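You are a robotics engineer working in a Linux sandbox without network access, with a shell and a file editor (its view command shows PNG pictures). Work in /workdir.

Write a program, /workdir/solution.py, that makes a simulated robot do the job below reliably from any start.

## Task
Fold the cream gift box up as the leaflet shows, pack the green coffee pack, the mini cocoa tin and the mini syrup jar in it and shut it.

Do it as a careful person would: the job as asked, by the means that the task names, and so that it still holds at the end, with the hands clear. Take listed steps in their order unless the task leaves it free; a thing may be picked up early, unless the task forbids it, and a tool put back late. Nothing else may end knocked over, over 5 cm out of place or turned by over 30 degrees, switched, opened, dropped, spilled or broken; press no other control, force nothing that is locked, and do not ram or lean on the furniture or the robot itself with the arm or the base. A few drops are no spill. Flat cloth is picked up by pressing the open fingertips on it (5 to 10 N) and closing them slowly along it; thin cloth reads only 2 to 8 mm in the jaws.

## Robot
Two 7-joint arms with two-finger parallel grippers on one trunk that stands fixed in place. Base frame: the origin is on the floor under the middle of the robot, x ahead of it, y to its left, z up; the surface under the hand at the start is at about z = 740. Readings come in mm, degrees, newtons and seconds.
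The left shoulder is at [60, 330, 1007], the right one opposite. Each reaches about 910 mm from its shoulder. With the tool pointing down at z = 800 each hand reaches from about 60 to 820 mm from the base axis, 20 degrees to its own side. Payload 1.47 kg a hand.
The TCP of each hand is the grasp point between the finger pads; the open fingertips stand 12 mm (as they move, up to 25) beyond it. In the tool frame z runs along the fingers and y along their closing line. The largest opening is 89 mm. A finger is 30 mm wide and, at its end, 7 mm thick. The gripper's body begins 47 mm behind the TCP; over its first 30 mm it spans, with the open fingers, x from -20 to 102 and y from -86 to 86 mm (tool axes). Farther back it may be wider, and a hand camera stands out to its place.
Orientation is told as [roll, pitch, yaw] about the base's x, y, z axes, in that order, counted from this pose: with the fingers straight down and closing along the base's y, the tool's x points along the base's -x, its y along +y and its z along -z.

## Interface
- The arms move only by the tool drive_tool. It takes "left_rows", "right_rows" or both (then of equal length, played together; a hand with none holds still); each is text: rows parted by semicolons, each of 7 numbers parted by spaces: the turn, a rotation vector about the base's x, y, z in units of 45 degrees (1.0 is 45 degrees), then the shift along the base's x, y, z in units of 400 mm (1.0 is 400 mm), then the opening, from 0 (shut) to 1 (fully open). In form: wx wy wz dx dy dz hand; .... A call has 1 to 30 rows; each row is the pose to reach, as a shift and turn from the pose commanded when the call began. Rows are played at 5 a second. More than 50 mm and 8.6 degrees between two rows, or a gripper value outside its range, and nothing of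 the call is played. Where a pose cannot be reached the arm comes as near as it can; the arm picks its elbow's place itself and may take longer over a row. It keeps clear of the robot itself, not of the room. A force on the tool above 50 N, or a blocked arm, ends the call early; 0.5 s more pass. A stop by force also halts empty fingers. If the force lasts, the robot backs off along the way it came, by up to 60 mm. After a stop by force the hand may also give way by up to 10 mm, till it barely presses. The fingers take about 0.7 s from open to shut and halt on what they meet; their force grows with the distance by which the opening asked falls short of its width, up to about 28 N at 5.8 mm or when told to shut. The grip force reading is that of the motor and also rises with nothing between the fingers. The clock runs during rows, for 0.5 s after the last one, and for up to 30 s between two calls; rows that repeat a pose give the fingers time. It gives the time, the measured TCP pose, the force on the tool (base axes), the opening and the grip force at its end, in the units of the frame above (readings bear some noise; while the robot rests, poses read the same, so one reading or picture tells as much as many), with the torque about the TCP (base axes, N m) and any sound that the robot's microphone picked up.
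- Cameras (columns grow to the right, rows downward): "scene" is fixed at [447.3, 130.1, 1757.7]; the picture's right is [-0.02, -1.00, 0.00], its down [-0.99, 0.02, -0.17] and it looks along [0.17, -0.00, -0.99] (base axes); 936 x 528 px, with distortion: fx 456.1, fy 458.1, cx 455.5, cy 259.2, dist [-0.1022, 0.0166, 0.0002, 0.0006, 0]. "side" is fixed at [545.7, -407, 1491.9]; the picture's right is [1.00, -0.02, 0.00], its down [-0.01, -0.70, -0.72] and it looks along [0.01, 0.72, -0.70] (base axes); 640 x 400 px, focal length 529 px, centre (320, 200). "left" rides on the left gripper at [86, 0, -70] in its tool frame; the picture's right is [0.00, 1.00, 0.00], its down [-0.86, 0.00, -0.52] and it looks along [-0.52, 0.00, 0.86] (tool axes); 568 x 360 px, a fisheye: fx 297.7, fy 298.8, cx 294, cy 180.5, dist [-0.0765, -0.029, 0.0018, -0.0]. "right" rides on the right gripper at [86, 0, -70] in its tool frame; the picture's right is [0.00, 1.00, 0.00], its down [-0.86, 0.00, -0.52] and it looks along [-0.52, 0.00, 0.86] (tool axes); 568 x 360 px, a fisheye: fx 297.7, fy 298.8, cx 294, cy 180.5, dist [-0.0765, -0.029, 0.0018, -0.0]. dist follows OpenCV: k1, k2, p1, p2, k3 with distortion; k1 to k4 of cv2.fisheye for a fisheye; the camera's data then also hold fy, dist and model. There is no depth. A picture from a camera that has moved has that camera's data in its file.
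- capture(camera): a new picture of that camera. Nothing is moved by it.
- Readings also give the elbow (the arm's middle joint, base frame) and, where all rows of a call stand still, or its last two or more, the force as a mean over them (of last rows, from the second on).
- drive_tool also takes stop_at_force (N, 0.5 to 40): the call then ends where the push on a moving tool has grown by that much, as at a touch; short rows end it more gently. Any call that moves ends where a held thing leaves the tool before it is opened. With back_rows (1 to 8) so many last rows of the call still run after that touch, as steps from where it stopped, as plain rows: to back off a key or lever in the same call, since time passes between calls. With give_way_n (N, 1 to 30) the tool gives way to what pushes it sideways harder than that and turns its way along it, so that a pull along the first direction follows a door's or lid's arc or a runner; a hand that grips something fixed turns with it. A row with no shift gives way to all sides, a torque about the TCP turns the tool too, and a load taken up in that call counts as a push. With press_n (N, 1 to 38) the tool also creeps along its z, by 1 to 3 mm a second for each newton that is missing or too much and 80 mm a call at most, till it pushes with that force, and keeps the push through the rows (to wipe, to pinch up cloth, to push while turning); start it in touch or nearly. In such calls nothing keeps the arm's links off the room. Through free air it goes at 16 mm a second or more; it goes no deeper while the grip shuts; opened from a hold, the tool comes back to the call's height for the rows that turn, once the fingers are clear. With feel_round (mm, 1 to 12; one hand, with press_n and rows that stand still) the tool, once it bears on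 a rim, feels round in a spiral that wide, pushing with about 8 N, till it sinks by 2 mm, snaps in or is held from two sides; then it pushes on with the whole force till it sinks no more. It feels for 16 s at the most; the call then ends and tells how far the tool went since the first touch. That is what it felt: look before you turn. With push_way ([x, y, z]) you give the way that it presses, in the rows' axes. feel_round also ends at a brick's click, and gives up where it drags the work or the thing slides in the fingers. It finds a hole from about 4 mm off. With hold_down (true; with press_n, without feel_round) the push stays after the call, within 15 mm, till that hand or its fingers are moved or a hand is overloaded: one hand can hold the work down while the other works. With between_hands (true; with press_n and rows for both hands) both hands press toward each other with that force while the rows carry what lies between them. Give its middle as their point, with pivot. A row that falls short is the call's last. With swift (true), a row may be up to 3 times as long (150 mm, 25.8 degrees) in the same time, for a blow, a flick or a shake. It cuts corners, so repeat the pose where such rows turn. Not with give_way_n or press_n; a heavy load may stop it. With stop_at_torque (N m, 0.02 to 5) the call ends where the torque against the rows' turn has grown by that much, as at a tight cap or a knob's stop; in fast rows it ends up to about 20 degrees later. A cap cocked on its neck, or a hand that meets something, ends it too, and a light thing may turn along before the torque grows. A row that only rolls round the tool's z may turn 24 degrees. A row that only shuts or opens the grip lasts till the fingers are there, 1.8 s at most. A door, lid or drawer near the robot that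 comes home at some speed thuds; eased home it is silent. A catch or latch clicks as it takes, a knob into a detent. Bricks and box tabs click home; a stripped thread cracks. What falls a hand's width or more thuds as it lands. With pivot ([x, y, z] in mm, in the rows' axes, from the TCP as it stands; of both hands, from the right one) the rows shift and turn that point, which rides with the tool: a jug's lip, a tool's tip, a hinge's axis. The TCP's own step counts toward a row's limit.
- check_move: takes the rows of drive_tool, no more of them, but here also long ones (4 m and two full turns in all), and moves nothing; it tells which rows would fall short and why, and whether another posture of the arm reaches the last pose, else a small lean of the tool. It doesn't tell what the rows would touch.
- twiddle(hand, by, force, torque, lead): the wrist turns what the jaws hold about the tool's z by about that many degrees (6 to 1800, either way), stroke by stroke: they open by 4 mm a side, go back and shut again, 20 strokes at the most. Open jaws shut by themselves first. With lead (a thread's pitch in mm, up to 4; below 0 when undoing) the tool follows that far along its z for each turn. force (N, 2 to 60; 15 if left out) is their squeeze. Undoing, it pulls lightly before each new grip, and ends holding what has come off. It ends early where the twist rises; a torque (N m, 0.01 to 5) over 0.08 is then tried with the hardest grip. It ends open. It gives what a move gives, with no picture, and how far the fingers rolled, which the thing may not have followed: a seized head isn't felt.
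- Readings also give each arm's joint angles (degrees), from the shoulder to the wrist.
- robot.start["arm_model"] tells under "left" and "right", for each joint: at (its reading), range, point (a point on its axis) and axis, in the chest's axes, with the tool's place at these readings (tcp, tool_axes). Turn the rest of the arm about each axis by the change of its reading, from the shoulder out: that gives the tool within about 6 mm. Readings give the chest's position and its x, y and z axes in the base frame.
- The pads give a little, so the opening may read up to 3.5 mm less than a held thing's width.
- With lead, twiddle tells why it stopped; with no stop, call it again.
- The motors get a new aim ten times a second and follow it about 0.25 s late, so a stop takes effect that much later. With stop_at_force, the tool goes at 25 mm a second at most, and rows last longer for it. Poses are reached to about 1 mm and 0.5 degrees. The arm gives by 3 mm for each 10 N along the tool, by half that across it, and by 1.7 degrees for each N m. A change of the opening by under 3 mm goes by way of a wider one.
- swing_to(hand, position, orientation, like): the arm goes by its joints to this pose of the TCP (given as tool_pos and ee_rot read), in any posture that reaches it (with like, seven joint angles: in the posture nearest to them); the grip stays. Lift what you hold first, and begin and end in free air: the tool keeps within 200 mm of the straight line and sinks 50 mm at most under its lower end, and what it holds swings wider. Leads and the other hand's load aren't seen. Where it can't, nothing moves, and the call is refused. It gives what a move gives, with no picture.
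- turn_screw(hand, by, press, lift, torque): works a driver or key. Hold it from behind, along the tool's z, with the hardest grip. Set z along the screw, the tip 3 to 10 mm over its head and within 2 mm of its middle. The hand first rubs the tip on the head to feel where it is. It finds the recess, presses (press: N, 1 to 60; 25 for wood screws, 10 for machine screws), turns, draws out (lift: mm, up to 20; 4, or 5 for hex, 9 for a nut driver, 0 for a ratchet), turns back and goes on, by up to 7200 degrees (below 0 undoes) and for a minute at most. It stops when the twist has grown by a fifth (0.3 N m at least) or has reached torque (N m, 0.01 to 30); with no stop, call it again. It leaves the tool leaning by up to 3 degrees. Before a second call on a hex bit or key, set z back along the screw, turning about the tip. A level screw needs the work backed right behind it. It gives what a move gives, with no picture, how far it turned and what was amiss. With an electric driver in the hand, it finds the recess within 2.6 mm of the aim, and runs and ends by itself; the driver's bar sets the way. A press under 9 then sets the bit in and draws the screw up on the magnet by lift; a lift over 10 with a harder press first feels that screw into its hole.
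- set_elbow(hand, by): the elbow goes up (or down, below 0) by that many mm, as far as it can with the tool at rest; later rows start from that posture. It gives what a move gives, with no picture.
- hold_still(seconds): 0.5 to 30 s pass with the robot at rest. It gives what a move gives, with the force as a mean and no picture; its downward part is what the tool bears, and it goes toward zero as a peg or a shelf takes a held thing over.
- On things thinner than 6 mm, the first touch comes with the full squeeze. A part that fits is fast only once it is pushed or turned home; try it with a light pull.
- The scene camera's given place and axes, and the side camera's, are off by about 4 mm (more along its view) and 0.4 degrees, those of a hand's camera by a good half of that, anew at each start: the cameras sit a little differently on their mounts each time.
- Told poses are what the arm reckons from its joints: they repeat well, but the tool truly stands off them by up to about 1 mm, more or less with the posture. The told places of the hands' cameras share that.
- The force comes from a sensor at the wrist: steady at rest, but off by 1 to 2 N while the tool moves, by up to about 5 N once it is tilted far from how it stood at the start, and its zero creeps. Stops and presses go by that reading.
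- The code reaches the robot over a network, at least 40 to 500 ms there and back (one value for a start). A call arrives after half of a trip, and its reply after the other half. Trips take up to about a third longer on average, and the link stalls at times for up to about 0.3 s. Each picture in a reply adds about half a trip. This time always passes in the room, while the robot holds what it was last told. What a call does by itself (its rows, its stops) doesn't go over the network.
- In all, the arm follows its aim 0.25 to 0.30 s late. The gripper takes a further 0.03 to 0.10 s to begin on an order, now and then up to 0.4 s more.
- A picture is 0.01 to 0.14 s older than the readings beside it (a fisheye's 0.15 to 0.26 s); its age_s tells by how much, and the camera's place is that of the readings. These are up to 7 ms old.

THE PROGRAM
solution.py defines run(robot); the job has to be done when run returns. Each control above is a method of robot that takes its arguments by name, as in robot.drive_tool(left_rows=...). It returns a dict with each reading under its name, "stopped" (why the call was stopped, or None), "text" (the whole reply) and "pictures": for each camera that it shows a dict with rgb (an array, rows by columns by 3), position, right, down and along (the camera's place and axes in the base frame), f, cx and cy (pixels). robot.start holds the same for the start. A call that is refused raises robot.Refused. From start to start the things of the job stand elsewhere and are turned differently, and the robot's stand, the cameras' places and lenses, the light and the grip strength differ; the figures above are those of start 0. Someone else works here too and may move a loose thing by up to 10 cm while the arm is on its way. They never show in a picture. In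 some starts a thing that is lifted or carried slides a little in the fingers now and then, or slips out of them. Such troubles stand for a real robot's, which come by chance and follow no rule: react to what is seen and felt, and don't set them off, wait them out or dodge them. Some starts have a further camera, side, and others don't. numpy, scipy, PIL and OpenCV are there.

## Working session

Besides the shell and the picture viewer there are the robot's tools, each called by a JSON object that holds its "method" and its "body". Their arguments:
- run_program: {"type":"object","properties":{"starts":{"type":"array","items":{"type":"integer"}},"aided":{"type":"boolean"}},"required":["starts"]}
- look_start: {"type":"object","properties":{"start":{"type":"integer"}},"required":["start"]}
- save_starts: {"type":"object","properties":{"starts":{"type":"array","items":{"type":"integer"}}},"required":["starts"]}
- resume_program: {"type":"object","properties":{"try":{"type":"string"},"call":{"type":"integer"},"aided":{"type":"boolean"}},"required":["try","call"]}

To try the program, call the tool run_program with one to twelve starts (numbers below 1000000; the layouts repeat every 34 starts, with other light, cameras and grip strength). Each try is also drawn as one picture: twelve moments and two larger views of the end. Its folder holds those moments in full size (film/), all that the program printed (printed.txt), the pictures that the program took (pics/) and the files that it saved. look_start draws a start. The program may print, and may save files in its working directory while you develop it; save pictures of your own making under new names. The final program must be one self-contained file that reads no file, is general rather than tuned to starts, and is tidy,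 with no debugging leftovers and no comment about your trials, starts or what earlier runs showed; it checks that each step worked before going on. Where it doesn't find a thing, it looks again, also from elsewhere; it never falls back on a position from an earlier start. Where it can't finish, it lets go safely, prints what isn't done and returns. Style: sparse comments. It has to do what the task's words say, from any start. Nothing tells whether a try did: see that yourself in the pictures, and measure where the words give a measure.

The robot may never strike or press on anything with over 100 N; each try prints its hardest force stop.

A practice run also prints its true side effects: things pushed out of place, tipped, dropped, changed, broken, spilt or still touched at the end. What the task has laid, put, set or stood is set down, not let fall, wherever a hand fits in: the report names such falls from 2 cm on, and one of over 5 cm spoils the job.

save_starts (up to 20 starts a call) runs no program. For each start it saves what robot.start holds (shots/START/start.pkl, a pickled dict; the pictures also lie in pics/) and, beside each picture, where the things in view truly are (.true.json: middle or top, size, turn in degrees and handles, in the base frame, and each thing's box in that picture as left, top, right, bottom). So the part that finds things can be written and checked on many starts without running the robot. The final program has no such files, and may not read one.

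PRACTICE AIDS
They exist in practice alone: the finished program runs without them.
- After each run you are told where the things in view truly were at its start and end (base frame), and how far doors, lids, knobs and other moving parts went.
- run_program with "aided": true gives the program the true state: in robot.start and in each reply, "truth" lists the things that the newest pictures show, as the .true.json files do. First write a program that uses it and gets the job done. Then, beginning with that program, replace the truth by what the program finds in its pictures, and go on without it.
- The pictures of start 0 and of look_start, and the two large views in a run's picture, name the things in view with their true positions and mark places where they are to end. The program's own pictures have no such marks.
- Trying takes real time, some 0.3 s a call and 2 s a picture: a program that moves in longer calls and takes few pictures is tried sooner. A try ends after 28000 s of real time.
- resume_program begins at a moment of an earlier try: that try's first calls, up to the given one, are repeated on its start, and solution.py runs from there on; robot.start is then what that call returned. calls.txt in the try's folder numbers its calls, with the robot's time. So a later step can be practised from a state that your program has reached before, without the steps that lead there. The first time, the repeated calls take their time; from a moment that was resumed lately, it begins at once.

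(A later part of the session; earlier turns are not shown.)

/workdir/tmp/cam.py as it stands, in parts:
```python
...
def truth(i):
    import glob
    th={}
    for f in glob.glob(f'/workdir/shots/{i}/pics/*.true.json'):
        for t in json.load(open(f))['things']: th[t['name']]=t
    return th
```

{"method": "run_program", "body": {"starts": [0], "aided": true}}

```text
start 0: the program ran to its end; ended at 8 s after 10 calls; force stops 0; side effects: none; picture: runs/003_start0/film.png
truly, at the start (base frame, mm): cream gift box middle [500.0, 100.0, 741.0], turned -89.0 degrees; green coffee pack middle [675.0, 408.0, 756.0], turned -120.0 degrees; cream gift box inside top [504.0, 100.0, 743.0], turned -89.0 degrees; mini cocoa tin middle [722.0, 264.0, 758.0], turned 23.0 degrees; mini syrup jar middle [490.0, 388.0, 760.0], turned 74.0 degrees; cream gift box right front ear middle [428.0, -14.0, 741.0], turned to -0.0 degrees (shut 90.0, open 0.0); cream gift box right outer wall middle [503.0, -19.0, 741.0], turned to -0.0 degrees (shut 90.0, open 0.0); cream gift box front wall middle [424.0, 98.0, 741.0], turned to 0.0 degrees (shut 90.0, open 0.0); cream gift box right wall top middle [504.0, -48.0, 741.0], turned to -0.0 degrees (shut 90.0, open 0.0); cream gift box right inner wall middle [505.0, -76.0, 741.0], turned to 0.0 degrees (shut 90.0, open 0.0); cream gift box right back ear middle [579.0, -10.0, 741.0], turned to 0.0 degrees (shut 90.0, open 0.0); cream gift box back wall middle [577.0, 102.0, 741.0], turned to -0.0 degrees (shut 90.0, open 0.0); cream gift box left front ear middle [422.0, 210.0, 741.0], turned to -0.0 degrees (shut 90.0, open 0.0); cream gift box left outer wall middle [497.0, 219.0, 741.0], turned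 to -0.0 degrees (shut 90.0, open 0.0); cream gift box right lid wing middle [656.0, 3.0, 741.0], turned to 0.0 degrees (shut 90.0, open 0.0); cream gift box lid middle [653.0, 104.0, 741.0], turned to -0.0 degrees (shut 90.0, open 0.0)
truly, at the end (base frame, mm): cream gift box middle [500.0, 100.0, 741.0], turned -89.0 degrees; green coffee pack middle [675.0, 408.0, 756.0], turned -120.0 degrees; cream gift box inside top [504.0, 100.0, 743.0], turned -89.0 degrees; mini cocoa tin middle [722.0, 264.0, 758.0], turned 23.0 degrees; mini syrup jar middle [490.0, 388.0, 760.0], turned 74.0 degrees; cream gift box front wall middle [424.0, 98.0, 741.0], turned to 0.0 degrees (shut 90.0, open 0.0); cream gift box left front ear middle [422.0, 210.0, 741.0], turned to -0.0 degrees (shut 90.0, open 0.0); cream gift box right front ear middle [428.0, -14.0, 741.0], turned to -0.0 degrees (shut 90.0, open 0.0); cream gift box back wall middle [577.0, 102.0, 741.0], turned to -0.0 degrees (shut 90.0, open 0.0); cream gift box left outer wall middle [497.0, 219.0, 741.0], turned to -0.0 degrees (shut 90.0, open 0.0); cream gift box right outer wall middle [503.0, -19.0, 741.0], turned to -0.0 degrees (shut 90.0, open 0.0); cream gift box left wall top middle [497.0, 248.0, 741.0], turned to -0.0 degrees (shut 90.0, open 0.0); cream gift box right wall top middle [504.0, -48.0, 741.0], turned to -0.0 degrees (shut 90.0, open 0.0); cream gift box left back ear middle [573.0, 214.0, 741.0], turned to 0.0 degrees (shut 90.0, open 0.0); cream gift box right back ear middle [579.0, -10.0, 741.0], turned to 0.0 degrees (shut 90.0, open 0.0); cream gift box left inner wall middle [496.0, 276.0, 741.0], turned to 0.0 degrees (shut 90.0, open 0.0)
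truly, parts that move: cream gift box right front ear turns from 90 (shut) to 0 (open) degrees: -0 at the start, -0 to -0 on the way, -0 at the end; cream gift box right outer wall turns from 90 (shut) to 0 (open) degrees: -0 at the start, -0 to -0 on the way, -0 at the end; cream gift box front wall turns from 90 (shut) to 0 (open) degrees: 0 at the start, 0 to 0 on the way, 0 at the end; cream gift box right wall top turns from 90 (shut) to 0 (open) degrees: -0 at the start, -0 to -0 on the way, -0 at the end; cream gift box right inner wall turns from 90 (shut) to 0 (open) degrees: 0 at the start, 0 to 0 on the way, 0 at the end; cream gift box right back ear turns from 90 (shut) to 0 (open) degrees: 0 at the start, 0 to 0 on the way, 0 at the end; cream gift box back wall turns from 90 (shut) to 0 (open) degrees: -0 at the start, -0 to -0 on the way, -0 at the end; cream gift box left front ear turns from 90 (shut) to 0 (open) degrees: -0 at the start, -0 to -0 on the way, -0 at the end
"size": [44.0, 44.0, 37.0], "yaw": 23.0, "tilt": 0, "foot_top_z": [740.0, 777.0]}, {"name": "mini syrup jar", "centre": [490.0, 388.0, 760.0], "size": [40.0, 40.0, 40.0], "yaw": 74.0, "tilt": 0, "foot_top_z": [740.0, 780.0]}, {"name": "cream gift box front wall", "centre": [424.0, 98.0, 741.0], "moves": "turns", "axis": [-0.03, 1.0, 0.0], "pivot": [449.0, 98.0, 741.0], "now": 0.0, "shut_open": [90.0, 0.0]}, {"name": "cream gift box left front ear", "centre": [422.0, 210.0, 741.0], "handles": [[425.0, 227.0, 741.0]], "moves": "turns", "axis": [1.0, 0.03, 0.0], "pivot": [420.0, 188.0, 741.0], "now": -0.0, "shut_open": [90.0, 0.0]}, {"name": "cream gift box right front ear", "centre": [428.0, -14.0, 741.0], "handles": [[432.0, -31.0, 741.0]], "moves": "turns", "axis": [-1.0, -0.03, 0.0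], "pivot": [425.0, 8.0, 741.0], "now": -0.0, "shut_open": [90.0, 0.0]}, {"name": "cream gift box back wall", "centre": [577.0, 102.0, 741.0], "moves": "turns", "axis": [0.03, -1.0, 0.0], "pivot": [552.0, 101.0, 741.0], "now": -0.0, "shut_open": [90.0, 0.0]}, {"name": "cream gift box left outer wall", "centre": [497.0, 219.0, 741.0], "moves": "turns", "axis": [1.0, 0.03, 0.0], "pivot": [498.0, 193.0, 741.0], "now": -0.0, "shut_open": [90.0, 0.0]}, {"name": "cream gift box right outer wall", "centre": [503.0, -19.0, 741.0], "moves": "turns", "axis": [-1.0, -0.03, 0.0], "pivot": [503.0, 7.0, 741.0], "now": -0.0, "shut_open": [90.0, 0.0]}, {"name": "cream gift box left wall top", "centre": [497.0, 248.0, 741.0], "moves": "turns", "axis": [1.0, 0.03, 0.0], "pivot": [497.0, 244.0, 741.0], "now": -0.0, "shut_open": [90.0, 0.0]}, {"name": "cream gift box right wall top", "centre": [504.0, -48.0, 741.0], "moves": "turns", "axis": [-1.0, -0.03, 0.0], "pivot": [504.0, -44.0, 741.0], "now": -0.0, "shut_open": [90.0, 0.0]}, {"name": "cream gift box left back ear", "centre": [573.0, 214.0, 741.0], "handles": [[569.0, 231.0, 741.0]], "moves": "turns", "axis": [1.0, 0.03, 0.0], "pivot": [576.0, 192.0, 741.0], "now": 0.0, "shut_open": [90.0, 0.0]}, {"name": "cream gift box right back ear", "centre": [579.0, -10.0, 741.0], "handles": [[575.0, -28.0, 741.0]], "moves": "turns", "axis": [-1.0, -0.03, 0.0], "pivot": [580.0, 12.0, 741.0], "now": 0.0, "shut_open": [90.0, 0.0]}, {"name": "cream gift box left inner wall", "centre": [496.0, 276.0, 741.0], "handles": [[495.0, 293.0, 741.0]], "moves": "turns", "axis": [1.0, 0.03, 0.0], "pivot": [497.0, 251.0, 741.0], "now": 0.0, "shut_open": [90.0, 0.0]}]
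```

```bash
cd /workdir/runs/003_start0; ls -R . | head -60; cat calls.txt; head -c 4500 printed.txt; python3 -c "
import cv2,numpy as np
ims=[cv2.resize(cv2.imread(f'{n}.png')[::-1,::-1],None,fx=1.7,fy=1.7,interpolation=cv2.INTER_CUBIC) for n in ['leaf0','leaf1','leaf2','b0']]
cv2.imwrite('/workdir/tmp/a.png',np.vstack([np.hstack(ims[:2]),np.hstack(ims[2:])]))"
```

```text
.:
b0.png
calls.txt
film
film.png
l0.png
leaf0.png
leaf1.png
leaf2.png
pics
printed.txt
s0.png
solution.py

./film:
00_0s.png
01_0s.png
02_0s.png
03_5s.png
04_5s.png
05_5s.png
06_5s.png
07_5s.png
08_5s.png
09_8s.png
10_8s.png
11_8s.png

./pics:
000_left.json
000_left.png
000_right.json
000_right.png
000_scene.json
000_scene.png
000_side.json
000_side.png
002_right.json
002_right.png
004_right.json
004_right.png
007_right.json
007_right.png
009_right.json
009_right.png
010_side.json
010_side.png
011_left.json
011_left.png
1 2.6 s drive_tool
2 2.6 s capture
3 3.6 s drive_tool
4 3.7 s capture
5 5.3 s drive_tool
6 5.4 s capture
7 7.6 s drive_tool
8 7.7 s capture
9 7.8 s capture
10 7.9 s capture
['Refused', 'start']
1.5890023708343506 t: 2.6
left_tool_pos: [300.9, 351.0, 1070.3]
left_ee_rot: [0.0, 0.0, -0.1]
left_force: [-0.2, 0.1, 0.2]
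left_torque: [-0.01, -0.02, 0.01]
left_finger_gap: 88.7
left_finger_force: 0.0
left_joint angles: [-66.9, -62.7, 32.0, 135.4, 28.8, 101.7, 135.3]
left_elbow: [-8.9, 99.0, 1181.0]
right_tool_pos: [650.4, 129.9, 1000.7]
right_ee_rot: [0.0, -19.8, -0.1]
right_force: [-0.3, -0.2, 0.4]
right_torque: [0.03, -0.02, 0.04]
right_finger_gap: 88.7
right_finger_force: 0.1
right_joint angles: [40.9, 54.5, 2.9, 35.2, -16.1, 76.0, -135.6]
right_elbow: [261.0, -151.9, 1135.1]
right joints allow a turn about the tool's z of: [320.0, -40.0]
chest position: [-0.0, 0.1, 1007.0]
chest axes: [[1.0, 0.0, 0.0], [0.0, 1.0, 0.0], [0.0, 0.0, 1.0]] ['stopped', 'text', 't', 'left_tool_pos', 'left_ee_rot', 'left_force', 'left_torque', 'left_finger_gap', 'left_finger_force', 'left_joint angles', 'left_elbow', 'right_tool_pos', 'right_ee_rot', 'right_force', 'right_torque', 'right_finger_gap', 'right_finger_force', 'right_joint angles', 'right_elbow', "right joints allow a turn about the tool's z of", 'chest position', 'chest axes', 'truth', 'pictures'] []
1.4634277820587158 taken ['stopped', 'text', 'taken', 'truth', 'pictures']
0.7985959053039551 t: 3.6
left_tool_pos: [300.9, 351.1, 1070.3]
left_ee_rot: [0.0, 0.0, -0.1]
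left_force: [-0.1, 0.1, 0.3]
left_torque: [-0.02, -0.02, 0.0]
left_finger_gap: 88.7
left_finger_force: 0.0
left_joint angles: [-66.9, -62.7, 32.0, 135.4, 28.8, 101.7, 135.3]
left_elbow: [-9.0, 97.9, 1181.0]
right_tool_pos: [653.9, 134.2, 999.7]
right_ee_rot: [0.0, -20.1, 0.0]
right_force: [0.0, 0.2, -0.3]
right_torque: [-0.03, -0.02, 0.01]
right_finger_gap: 88.7
right_finger_force: 0.0
right_joint angles: [42.2, 62.2, -0.2, 21.4, -13.3, 81.4, -137.6]
right_elbow: [270.0, -139.9, 1097.0]
right hand out of reach, approached as far as the arm can: row 1 (row 1: the arm is stretched; short by 27.0 mm and 1.0 degrees)
right joints allow a turn about the tool's z of: [320.0, -40.0]
chest position: [0.1, 0.1, 1007.0]
chest axes: [[1.0, 0.0, -0.0001], [0.0, 1.0, 0.0], [0.0001, 0.0, 1.0]] ['stopped', 'text', 't', 'left_tool_pos', 'left_ee_rot', 'left_force', 'left_torque', 'left_finger_gap', 'left_finger_force', 'left_joint angles', 'left_elbow', 'right_tool_pos', 'right_ee_rot', 'right_force', 'right_torque', 'right_finger_gap', 'right_finger_force', 'right_joint angles', 'right_elbow', 'right hand out of reach, approached as far as the arm can', "right joints allow a turn about the tool's z of", 'chest position', 'chest axes', 'truth', 'pictures'] []
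1.0976426601409912 taken ['stopped', 'text', 'taken', 'truth', 'pictures']
1.1697614192962646 t: 5.3
left_tool_pos: [300.9, 351.0, 1070.3]
left_ee_rot: [0.0, 0.0, -0.1]
left_force: [-0.3, 0.0, 0.3]
left_torque: [-0.01, -0.04, 0.0]
left_finger_gap: 88.7
left_finger_force: 0.1
left_joint angles: [-66.9, -62.7, 32.0, 135.4, 28.8, 101.7, 135.3]
left_elbow: [-9.1, 99.1, 1181.0]
right_tool_pos: [655.9, 133.0, 998.7]
right_ee_rot: [0.1, -20.2, 0.0]
right_force: [-0.4, 0.0, 0.5]
right_torque: [0.0, -0.03, 0.02]
right_finger_gap: 88.7
right_finger_force: 0.0
right_joint angles: [42.0, 62.8, -0.3, 20.6, -13.1, 81.5, -137.9]
right_elbow: [272.1, -139.9, 1094.1]
right hand out of reach, approached as far as the arm can: row 1 (row 1: the arm is stretched; short by 35.0 mm and 1.0 degrees)
right joints allow a turn about the tool's z of: [320.0, -40.0]
chest position: [-0.0, 0.1, 1007.0]
chest axes: [[1.0, 0.0, 0.0], [0.0, 1.0, 0.0], [0.0, 0.0, 1.0]] ['stopped', 'text', 't', 'left_tool_pos', 'left_ee_rot', 'left_force', 'left_torque', 'left_finger_gap', 'left_finger_force', 'left_joint angles', 'left_elbow', 'right_tool_pos', 'right_ee_rot', 'right_force', 'right_torque', 'right_finger_gap', 'right_finger_force', 'right_joint angles', 'right_elbow', 'right hand out of reach, approached as far as the arm can', "right joints allow a turn about the tool's z of", 'chest position', 'chest axes', 'truth', 'pictures'] []
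1.7678580284118652 taken ['stopped', 'text', 'taken', 'truth', 'pictures']
1.4960377216339111 t: 7.6
left_tool_pos: [300.9, 351.0, 1070.3]
left_ee_rot: [-0.1, 0.0, -0.1]
left_force: [-0.1, 0.1, 0.1]
left_torque: [-0.01, -0.01, 0.0]
left_finger_gap: 88.7
left_finger_force: 0.3
left_joint angles: [-66.9, -62.6, 32.0, 135.4, 28.8, 101.7, 135.3]
left_elbow: [-9.1, 99.1, 1181.0]
right_tool_pos: [449.6, 99.4, 901.3]
right_ee_rot: [-0.1, -0.3, 0.0]
right_force
```

View /workdir/tmp/a.png

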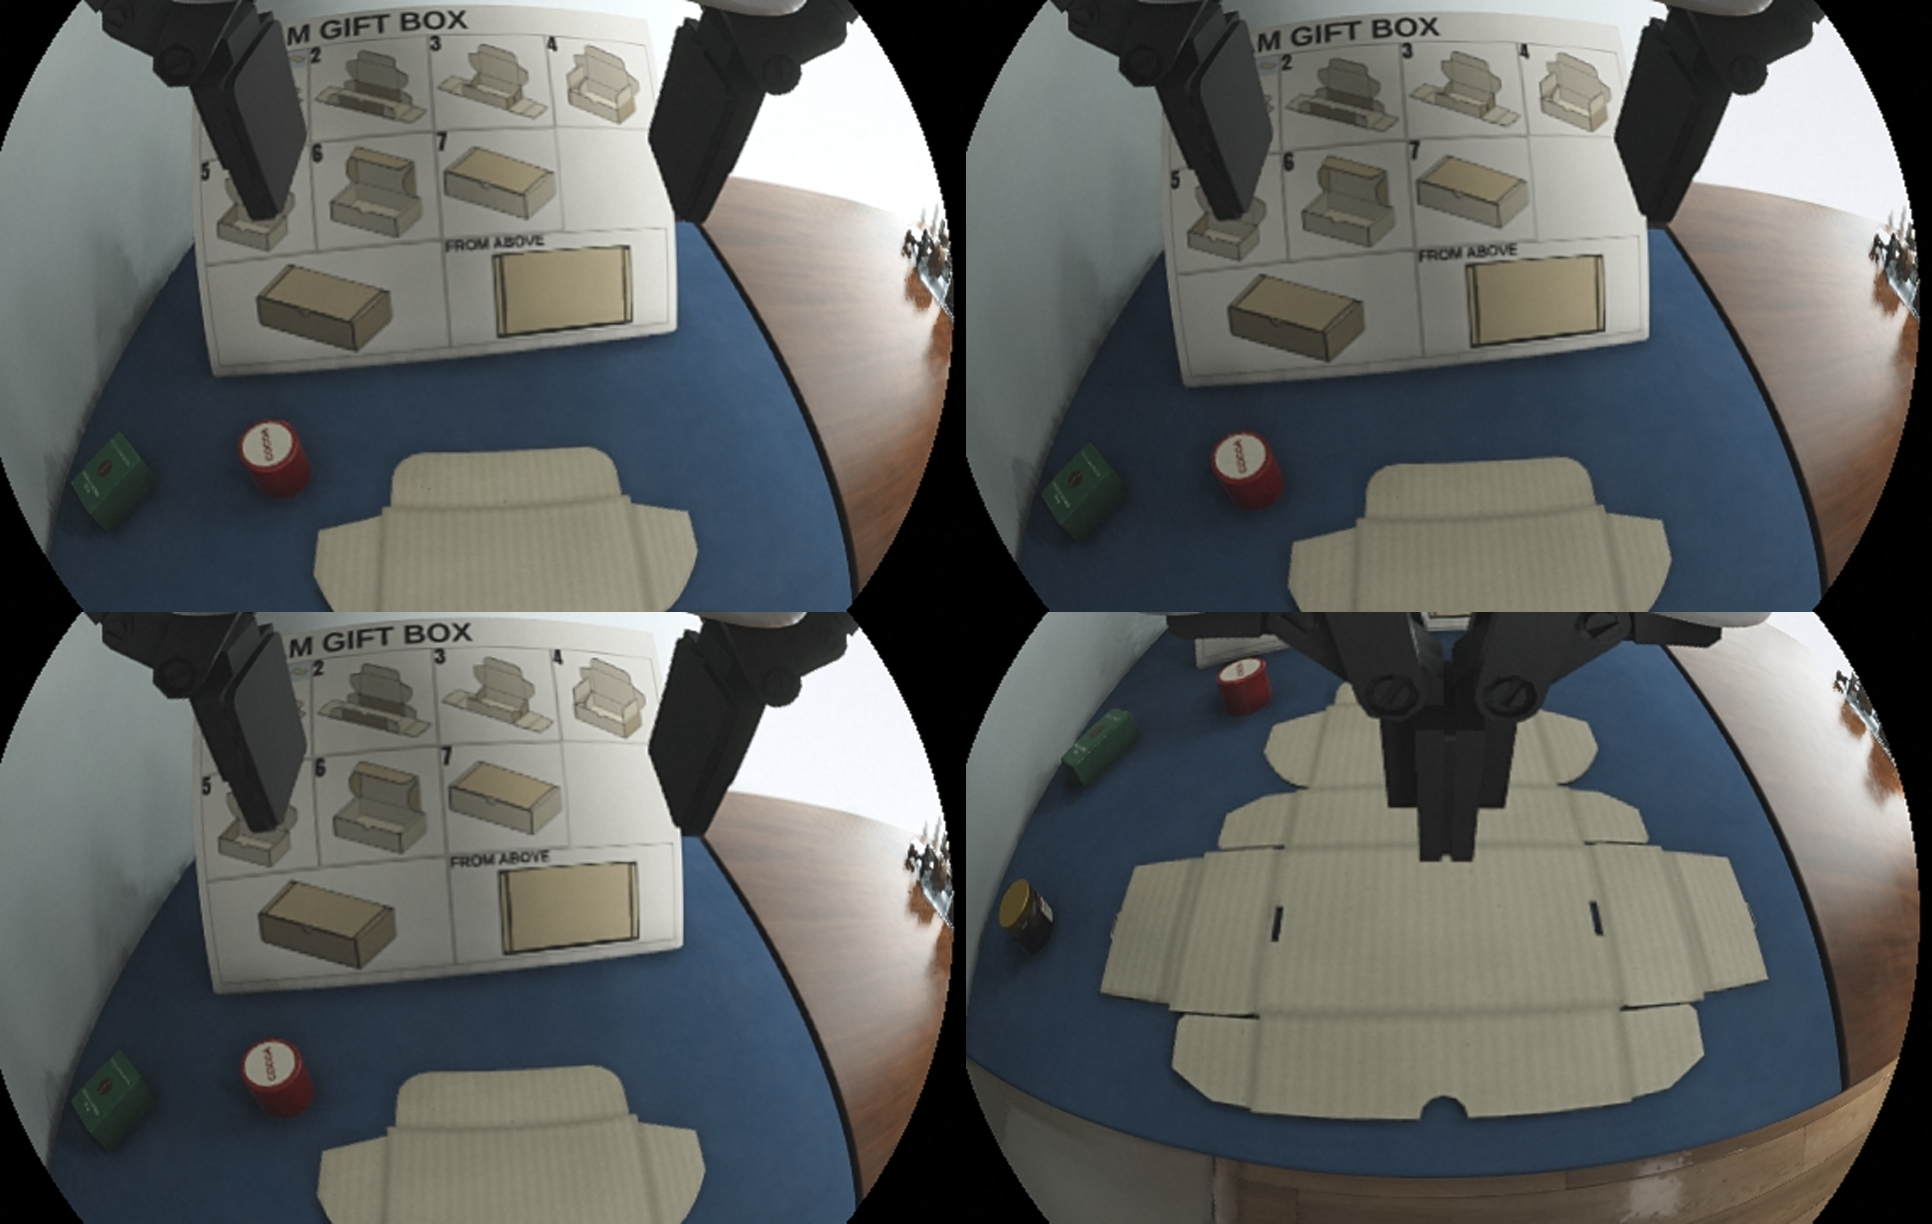

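View /workdir/runs/003_start0/film.png

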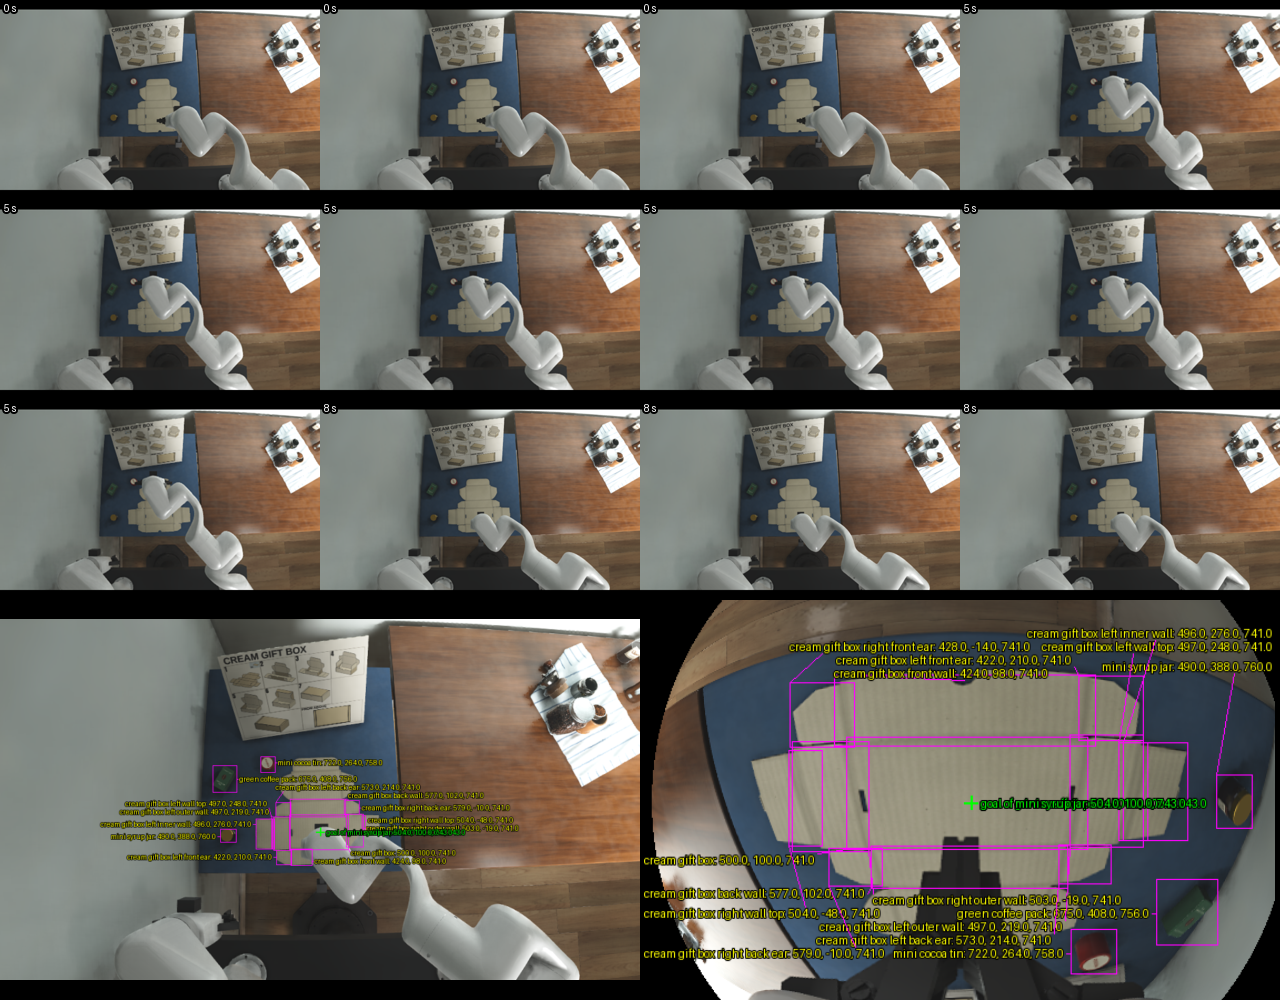

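```bash
cd /workdir; pip list 2>/dev/null | head -30; mkdir -p dev; cat > dev/lib0.py <<'E'
import numpy as np, time, json, cv2
from scipy.spatial.transform import Rotation as Ro
np.set_printoptions(precision=1,suppress=True,linewidth=200)
R0=np.diag([-1.,1.,-1.])
def E(*a): return Ro.from_euler('xyz',a,degrees=True).as_matrix()@R0
def rot(axis,deg):
    a=np.array(axis,float); return Ro.from_rotvec(a/np.linalg.norm(a)*deg,degrees=True).as_matrix()
def frame(z,x):
    z=np.array(z,float); z/=np.linalg.norm(z); x=np.array(x,float); x=x-z*(x@z); x/=np.linalg.norm(x)
    return np.stack([x,np.cross(z,x),z],1)
class Bot:
    def __init__(s,robot):
        s.robot=robot; s.r=robot.start; s.cmd={}; s.n=0; s.truth={}
        for h in('left','right'):
            s.sync(h); s.cmd[h][2]=round(s.r[h+'_finger_gap']/88.7,2) if s.r[h+'_finger_gap']>3 else 0.
        s.note(s.r)
    def note(s,r):
        for t in r.get('truth') or []: s.truth[t['name'].replace('cream gift box ','')]=t
    def pose(s,h): return np.array(s.r[h+'_tool_pos'],float),E(*s.r[h+'_ee_rot'])
    def sync(s,h):
        g=s.cmd[h][2] if h in s.cmd else 1.
        s.cmd[h]=[*s.pose(h),g]
    def dense(s,h,way,step,turn):
        p0,Ra,g0=s.cmd[h]; out=[]
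        for p,R,g in way:
            p=p0 if p is None else np.array(p,float); R=Ra if R is None else R; g=g0 if g is None else g
            rv=Ro.from_matrix(R@Ra.T).as_rotvec(); n=int(max(np.linalg.norm(p-p0)/step,np.degrees(np.linalg.norm(rv))/turn)-1e-6)+1
            for k in range(1,n+1): out.append((p0+(p-p0)*k/n,Ro.from_rotvec(rv*k/n).as_matrix()@Ra,g))
            p0,Ra,g0=p,R,g
        return out
    def text(s,h,rows):
        p0,Ra,_=s.cmd[h]
        return ';'.join(' '.join('%.5f'%v for v in[*(Ro.from_matrix(R@Ra.T).as_rotvec(degrees=True)/45),*((p-p0)/400),g]) for p,R,g in rows)
    def play(s,ways,step=40,turn=8,**o):
        d={h:s.dense(h,w,step,turn) for h,w in ways.items()}; n=max(map(len,d.values()))
        for h in d: d[h]+=[d[h][-1]]*(n-len(d[h]))
        for i in range(0,n,30):
            s.r=r=s.robot.drive_tool(**{h+'_rows':s.text(h,d[h][i:i+30]) for h in d},**o); s.note(r)
            odd={k:v for k,v in r.items() if k not in('text','truth','pictures','t','stopped') and not k.startswith(('left_','right_','chest')) and 'joints allow' not in k}
            if odd or r['stopped']: print('   !',r['stopped'],odd)
            for h in d:
                s.cmd[h]=list(d[h][i:i+30][-1])
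                if r['stopped'] or 'press_n' in o or 'give_way_n' in o or any('out of reach' in k for k in r): s.sync(h)
            if r['stopped']: break
        return r
    def go(s,h,p=None,R=None,g=None,**o): return s.play({h:[(p,R,g)]},**o)
    def cap(s,c,name=None):
        q=s.robot.capture(camera=c); s.note(q); p=q['pictures'][c]
        if name: cv2.imwrite(name+'.png',p['rgb'][...,::-1]); json.dump({k:(v.tolist() if hasattr(v,'tolist') else v) for k,v in p.items() if k!='rgb'},open(name+'.json','w'))
        return p
    def show(s,h,tag=''):
        r=s.r; print(tag,'t',r['t'],h,'p',r[h+'_tool_pos'],'e',np.array(r[h+'_tool_pos'])-s.cmd[h][0],'rot',r[h+'_ee_rot'],'F',r[h+'_force'],'gap',r[h+'_finger_gap'])
E
cat dev/lib0.py - > solution.py <<'E'
def run(robot):
    b=Bot(robot); sd=robot.start['pictures']['side']; al=sd['along']; dn=sd['down']
    c=sd['position']+al*330
    b.go('right',[480,-170,1100])
    Ra=frame(sd['right'],-al)
    b.go('right',c+sd['right']*70,Ra); b.show('right'); b.cap('side','g_open')
    b.go('right',g=0.5); robot.hold_still(seconds=1); b.cap('side','g_half')
    b.go('right',g=0); robot.hold_still(seconds=1); b.cap('side','g_shut'); print(b.pose('right'))
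    b.go('right',c+sd['right']*70,frame(sd['right'],dn)); b.show('right'); b.cap('side','g_edge'); print(b.pose('right'))
    b.go('right',[450,-170,1000],E(0,0,0))
    b.go('left',[560,330,1050]); b.go('left',[800,330,1030],E(0,-40,0)); b.show('left'); b.cap('left','leaf')
    b.go('left',[500,330,950],E(0,0,0),0)
    b.go('left',[500,100,790]); b.show('left')
    b.go('left',[500,100,750],step=2,stop_at_force=3); b.show('left'); print(b.r['text'])
    b.r=robot.hold_still(seconds=1); b.show('left')
    b.go('left',[500,100,790]); b.go('left',[420,300,790]); b.show('left')
    b.go('left',[420,300,750],step=2,stop_at_force=3); b.show('left')
    b.go('left',[420,300,790]); b.go('left',g=1); b.go('left',[500,100,790]);b.show('left')
    b.go('left',[500,100,740],step=2,stop_at_force=3); b.show('left')
    b.go('left',[500,100,790],g=.5); b.go('left',[500,100,740],step=2,stop_at_force=3); b.show('left')
    b.go('left',[500,100,850]);b.show('left')
    for i in range(3): b.r=robot.hold_still(seconds=.5); b.show('left')
E
```

```text
(no output)
```

{"method": "run_program", "body": {"starts": [0], "aided": true}}

```text
start 0: the program ran to its end; ended at 56 s after 32 calls; force stops 0; side effects: none; picture: runs/004_start0/film.png
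truly, at the start (base frame, mm): cream gift box middle [500.0, 100.0, 741.0], turned -89.0 degrees; green coffee pack middle [675.0, 408.0, 756.0], turned -120.0 degrees; cream gift box inside top [504.0, 100.0, 743.0], turned -89.0 degrees; mini cocoa tin middle [722.0, 264.0, 758.0], turned 23.0 degrees; mini syrup jar middle [490.0, 388.0, 760.0], turned 74.0 degrees; cream gift box right front ear middle [428.0, -14.0, 741.0], turned to -0.0 degrees (shut 90.0, open 0.0); cream gift box right outer wall middle [503.0, -19.0, 741.0], turned to -0.0 degrees (shut 90.0, open 0.0); cream gift box front wall middle [424.0, 98.0, 741.0], turned to 0.0 degrees (shut 90.0, open 0.0); cream gift box right wall top middle [504.0, -48.0, 741.0], turned to -0.0 degrees (shut 90.0, open 0.0); cream gift box right inner wall middle [505.0, -76.0, 741.0], turned to 0.0 degrees (shut 90.0, open 0.0); cream gift box right back ear middle [579.0, -10.0, 741.0], turned to 0.0 degrees (shut 90.0, open 0.0); cream gift box back wall middle [577.0, 102.0, 741.0], turned to -0.0 degrees (shut 90.0, open 0.0); cream gift box left front ear middle [422.0, 210.0, 741.0], turned to -0.0 degrees (shut 90.0, open 0.0); cream gift box left outer wall middle [497.0, 219.0, 741.0], turned to -0.0 degrees (shut 90.0, open 0.0); cream gift box right lid wing middle [656.0, 3.0, 741.0], turned to 0.0 degrees (shut 90.0, open 0.0); cream gift box lid middle [653.0, 104.0, 741.0], turned to -0.0 degrees (shut 90.0, open 0.0)
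truly, at the end (base frame, mm): cream gift box middle [501.0, 100.0, 741.0], turned -89.0 degrees; green coffee pack middle [675.0, 408.0, 756.0], turned -120.0 degrees; cream gift box inside top [505.0, 100.0, 743.0], turned -89.0 degrees; mini cocoa tin middle [722.0, 264.0, 758.0], turned 23.0 degrees; mini syrup jar middle [490.0, 388.0, 760.0], turned 74.0 degrees; cream gift box front wall middle [424.0, 98.0, 742.0], turned to 0.1 degrees (shut 90.0, open 0.0); cream gift box back wall middle [578.0, 102.0, 742.0], turned to 0.0 degrees (shut 90.0, open 0.0); cream gift box left outer wall middle [498.0, 219.0, 742.0], turned to 0.0 degrees (shut 90.0, open 0.0); cream gift box right outer wall middle [504.0, -19.0, 742.0], turned to 0.0 degrees (shut 90.0, open 0.0); cream gift box left front ear middle [422.0, 210.0, 742.0], turned to 0.0 degrees (shut 90.0, open 0.0); cream gift box right front ear middle [428.0, -14.0, 742.0], turned to 0.0 degrees (shut 90.0, open 0.0); cream gift box left back ear middle [573.0, 214.0, 742.0], turned to 0.0 degrees (shut 90.0, open 0.0); cream gift box right back ear middle [579.0, -10.0, 742.0], turned to 0.0 degrees (shut 90.0, open 0.0); cream gift box left wall top middle [497.0, 248.0, 742.0], turned to -0.0 degrees (shut 90.0, open 0.0); cream gift box right wall top middle [504.0, -48.0, 742.0], turned to -0.0 degrees (shut 90.0, open 0.0); cream gift box lid middle [653.0, 104.0, 742.0], turned to -0.0 degrees (shut 90.0, open 0.0)
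truly, parts that move: cream gift box right front ear turns from 90 (shut) to 0 (open) degrees: -0 at the start, -0 to -0 on the way, 0 at the end; cream gift box right outer wall turns from 90 (shut) to 0 (open) degrees: -0 at the start, -0 to -0 on the way, 0 at the end; cream gift box front wall turns from 90 (shut) to 0 (open) degrees: 0 at the start, 0 to 0.1 on the way, 0.1 at the end; cream gift box right wall top turns from 90 (shut) to 0 (open) degrees: -0 at the start, -0 to -0 on the way, -0 at the end; cream gift box right inner wall turns from 90 (shut) to 0 (open) degrees: 0 at the start, 0 to 0 on the way, -0 at the end; cream gift box right back ear turns from 90 (shut) to 0 (open) degrees: 0 at the start, 0 to 0 on the way, 0 at the end; cream gift box back wall turns from 90 (shut) to 0 (open) degrees: -0 at the start, -0 to -0 on the way, 0 at the end; cream gift box left front ear turns from 90 (shut) to 0 (open) degrees: -0 at the start, -0 to -0 on the way, 0 at the end
0.0
right_finger_force: 22.8
right_joint angles: [131.2, -80.9, -58.1, 115.6, -66.3, 113.9, -105.4]
right_elbow: [281.0, -514.9, 1081.0]
left joints allow a turn about the tool's z of: [360.0, -10.0]
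chest position: [-0.0, 0.1, 1007.0]
chest axes: [[1.0, 0.0, 0.0], [0.0, 1.0, 0.0], [0.0, 0.0, 1.0]]
stopped in row 14 (left hand): the force on the tool changed by as much as was asked; the commanded pose now lies on the row's line, as far along as the tool got
 t 30.2 left p [500.1, 100.0, 765.6] e [-0.1 -0.1  0. ] rot [-0.1, 0.1, 0.0] F [-0.3, -0.1, 0.3] gap 0.0
 t 33.6 left p [420.7, 299.1, 790.3] e [ 0.7 -0.9  0.3] rot [-0.1, 0.0, 0.0] F [0.0, -0.1, 0.1] gap 0.0
   ! stopped in row 16 (left hand): the force on the tool changed by as much as was asked; the commanded pose now lies on the row's line, as far along as the tool got {'stopped in row 16 (left hand)': "the force on the tool changed by as much as was asked; the commanded pose now lies on the row's line, as far along as the tool got"}
 t 37.3 left p [420.6, 299.0, 763.7] e [0. 0. 0.] rot [-0.1, 0.0, 0.1] F [-0.1, 0.0, 1.0] gap 0.0
 t 42.2 left p [499.1, 100.2, 789.0] e [-0.9  0.2 -1. ] rot [0.0, 0.1, 0.0] F [0.0, 0.0, 0.3] gap 88.7
   ! stopped in row 20 (left hand): the force on the tool changed by as much as was asked; the commanded pose now lies on the row's line, as far along as the tool got {'stopped in row 20 (left hand)': "the force on the tool changed by as much as was asked; the commanded pose now lies on the row's line, as far along as the tool got"}
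 t 46.8 left p [499.5, 100.8, 753.6] e [0. 0. 0.] rot [0.0, 0.1, 0.1] F [-0.2, 0.4, 0.5] gap 88.7
   ! stopped in row 14 (left hand): the force on the tool changed by as much as was asked; the commanded pose now lies on the row's line, as far along as the tool got {'stopped in row 14 (left hand)': "the force on the tool changed by as much as was asked; the commanded pose now lies on the row's line, as far along as the tool got"}
 t 51.0 left p [500.3, 99.5, 765.2] e [0. 0. 0.] rot [-0.1, 0.0, 0.0] F [0.0, -0.1, 0.4] gap 44.4
 t 52.2 left p [499.0, 100.0, 850.2] e [-1.   0.   0.2] rot [-0.1, -0.2, 0.0] F [0.1, -0.2, -0.1] gap 44.4
 t 53.3 left p [499.3, 100.0, 849.8] e [-0.7  0.  -0.2] rot [-0.1, -0.1, 0.0] F [0.0, -0.1, -0.1] gap 44.4
 t 54.4 left p [499.3, 100.1, 849.8] e [-0.7  0.1 -0.2] rot [-0.1, -0.1, 0.0] F [0.1, -0.1, -0.1] gap 44.4
 t 55.5 left p [499.3, 100.1, 849.8] e [-0.7  0.1 -0.2] rot [-0.1, -0.1, 0.0] F [0.0, 0.0, -0.1] gap 44.4
```

```bash
cd /workdir/runs/004_start0; head -c 1500 printed.txt; python3 -c "
import cv2,numpy as np
ims=[cv2.resize(cv2.imread(f'{n}.png'),None,fx=1.5,fy=1.5,interpolation=cv2.INTER_CUBIC) for n in ['g_open','g_half','g_shut','g_edge']]
cv2.imwrite('/workdir/tmp/a.png',np.vstack([np.hstack(ims[:2]),np.hstack(ims[2:])]))
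cv2.imwrite('/workdir/tmp/b.png',cv2.resize(cv2.imread('leaf.png')[::-1,::-1],None,fx=2,fy=2,interpolation=cv2.INTER_CUBIC))"
```

```text
   ! None {'right hand out of reach, approached as far as the arm can': 'row 10 (row 10: joint 7 at its end (1 is at the shoulder); short by 3.0 mm and 2.0 degrees)'}
 t 4.7 right p [550.8, -168.9, 1182.6] e [0. 0. 0.] rot [-53.8, 4.1, 53.7] F [-1.7, 1.1, 0.8] gap 88.7
(array([ 551.6, -170.7, 1182.3]), array([[-0.6, -0.5,  0.6],
       [-0.8,  0.3, -0.5],
       [ 0.1, -0.8, -0.6]]))
 t 13.2 right p [619.8, -173.9, 1260.4] e [ 0.4 -2.  -1. ] rot [-90.0, -45.7, 88.5] F [-0.8, -1.0, -0.1] gap 0.0
(array([ 619.8, -173.9, 1260.4]), array([[-0. ,  0. ,  1. ],
       [-0.7,  0.7, -0. ],
       [-0.7, -0.7,  0. ]]))
 t 20.5 left p [799.5, 330.2, 1030.7] e [-0.5  0.2  0.7] rot [-0.2, -39.8, 0.0] F [-0.1, -0.5, -0.3] gap 88.7
 t 25.2 left p [500.3, 99.5, 789.7] e [ 0.3 -0.5 -0.3] rot [0.1, 0.1, 0.1] F [-0.1, 0.3, 0.0] gap 0.0
   ! stopped in row 14 (left hand): the force on the tool changed by as much as was asked; the commanded pose now lies on the row's line, as far along as the tool got {'stopped in row 14 (left hand)': "the force on the tool changed by as much as was asked; the commanded pose now lies on the row's line, as far along as the tool got"}
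 t 28.6 left p [500.2, 100.1, 765.6] e [0. 0. 0.] rot [-0.1, 0.1, 0.0] F [0.1, -0.2, 0.4] gap 0.0
t: 28.6
left_tool_pos: [500.2, 100.1, 765.6]
left_ee_rot: [-0.1, 0.1, 0.0]
left_force: [0.1, -0.2, 0.4]
left_torque: [0.03, -0.01, -0.01]
left_finger_gap: 0.0
left_finger_force: 21.9
left_joint angles: [-89.8, -54.8, 110.4, 117.4, 63.7, 5
```

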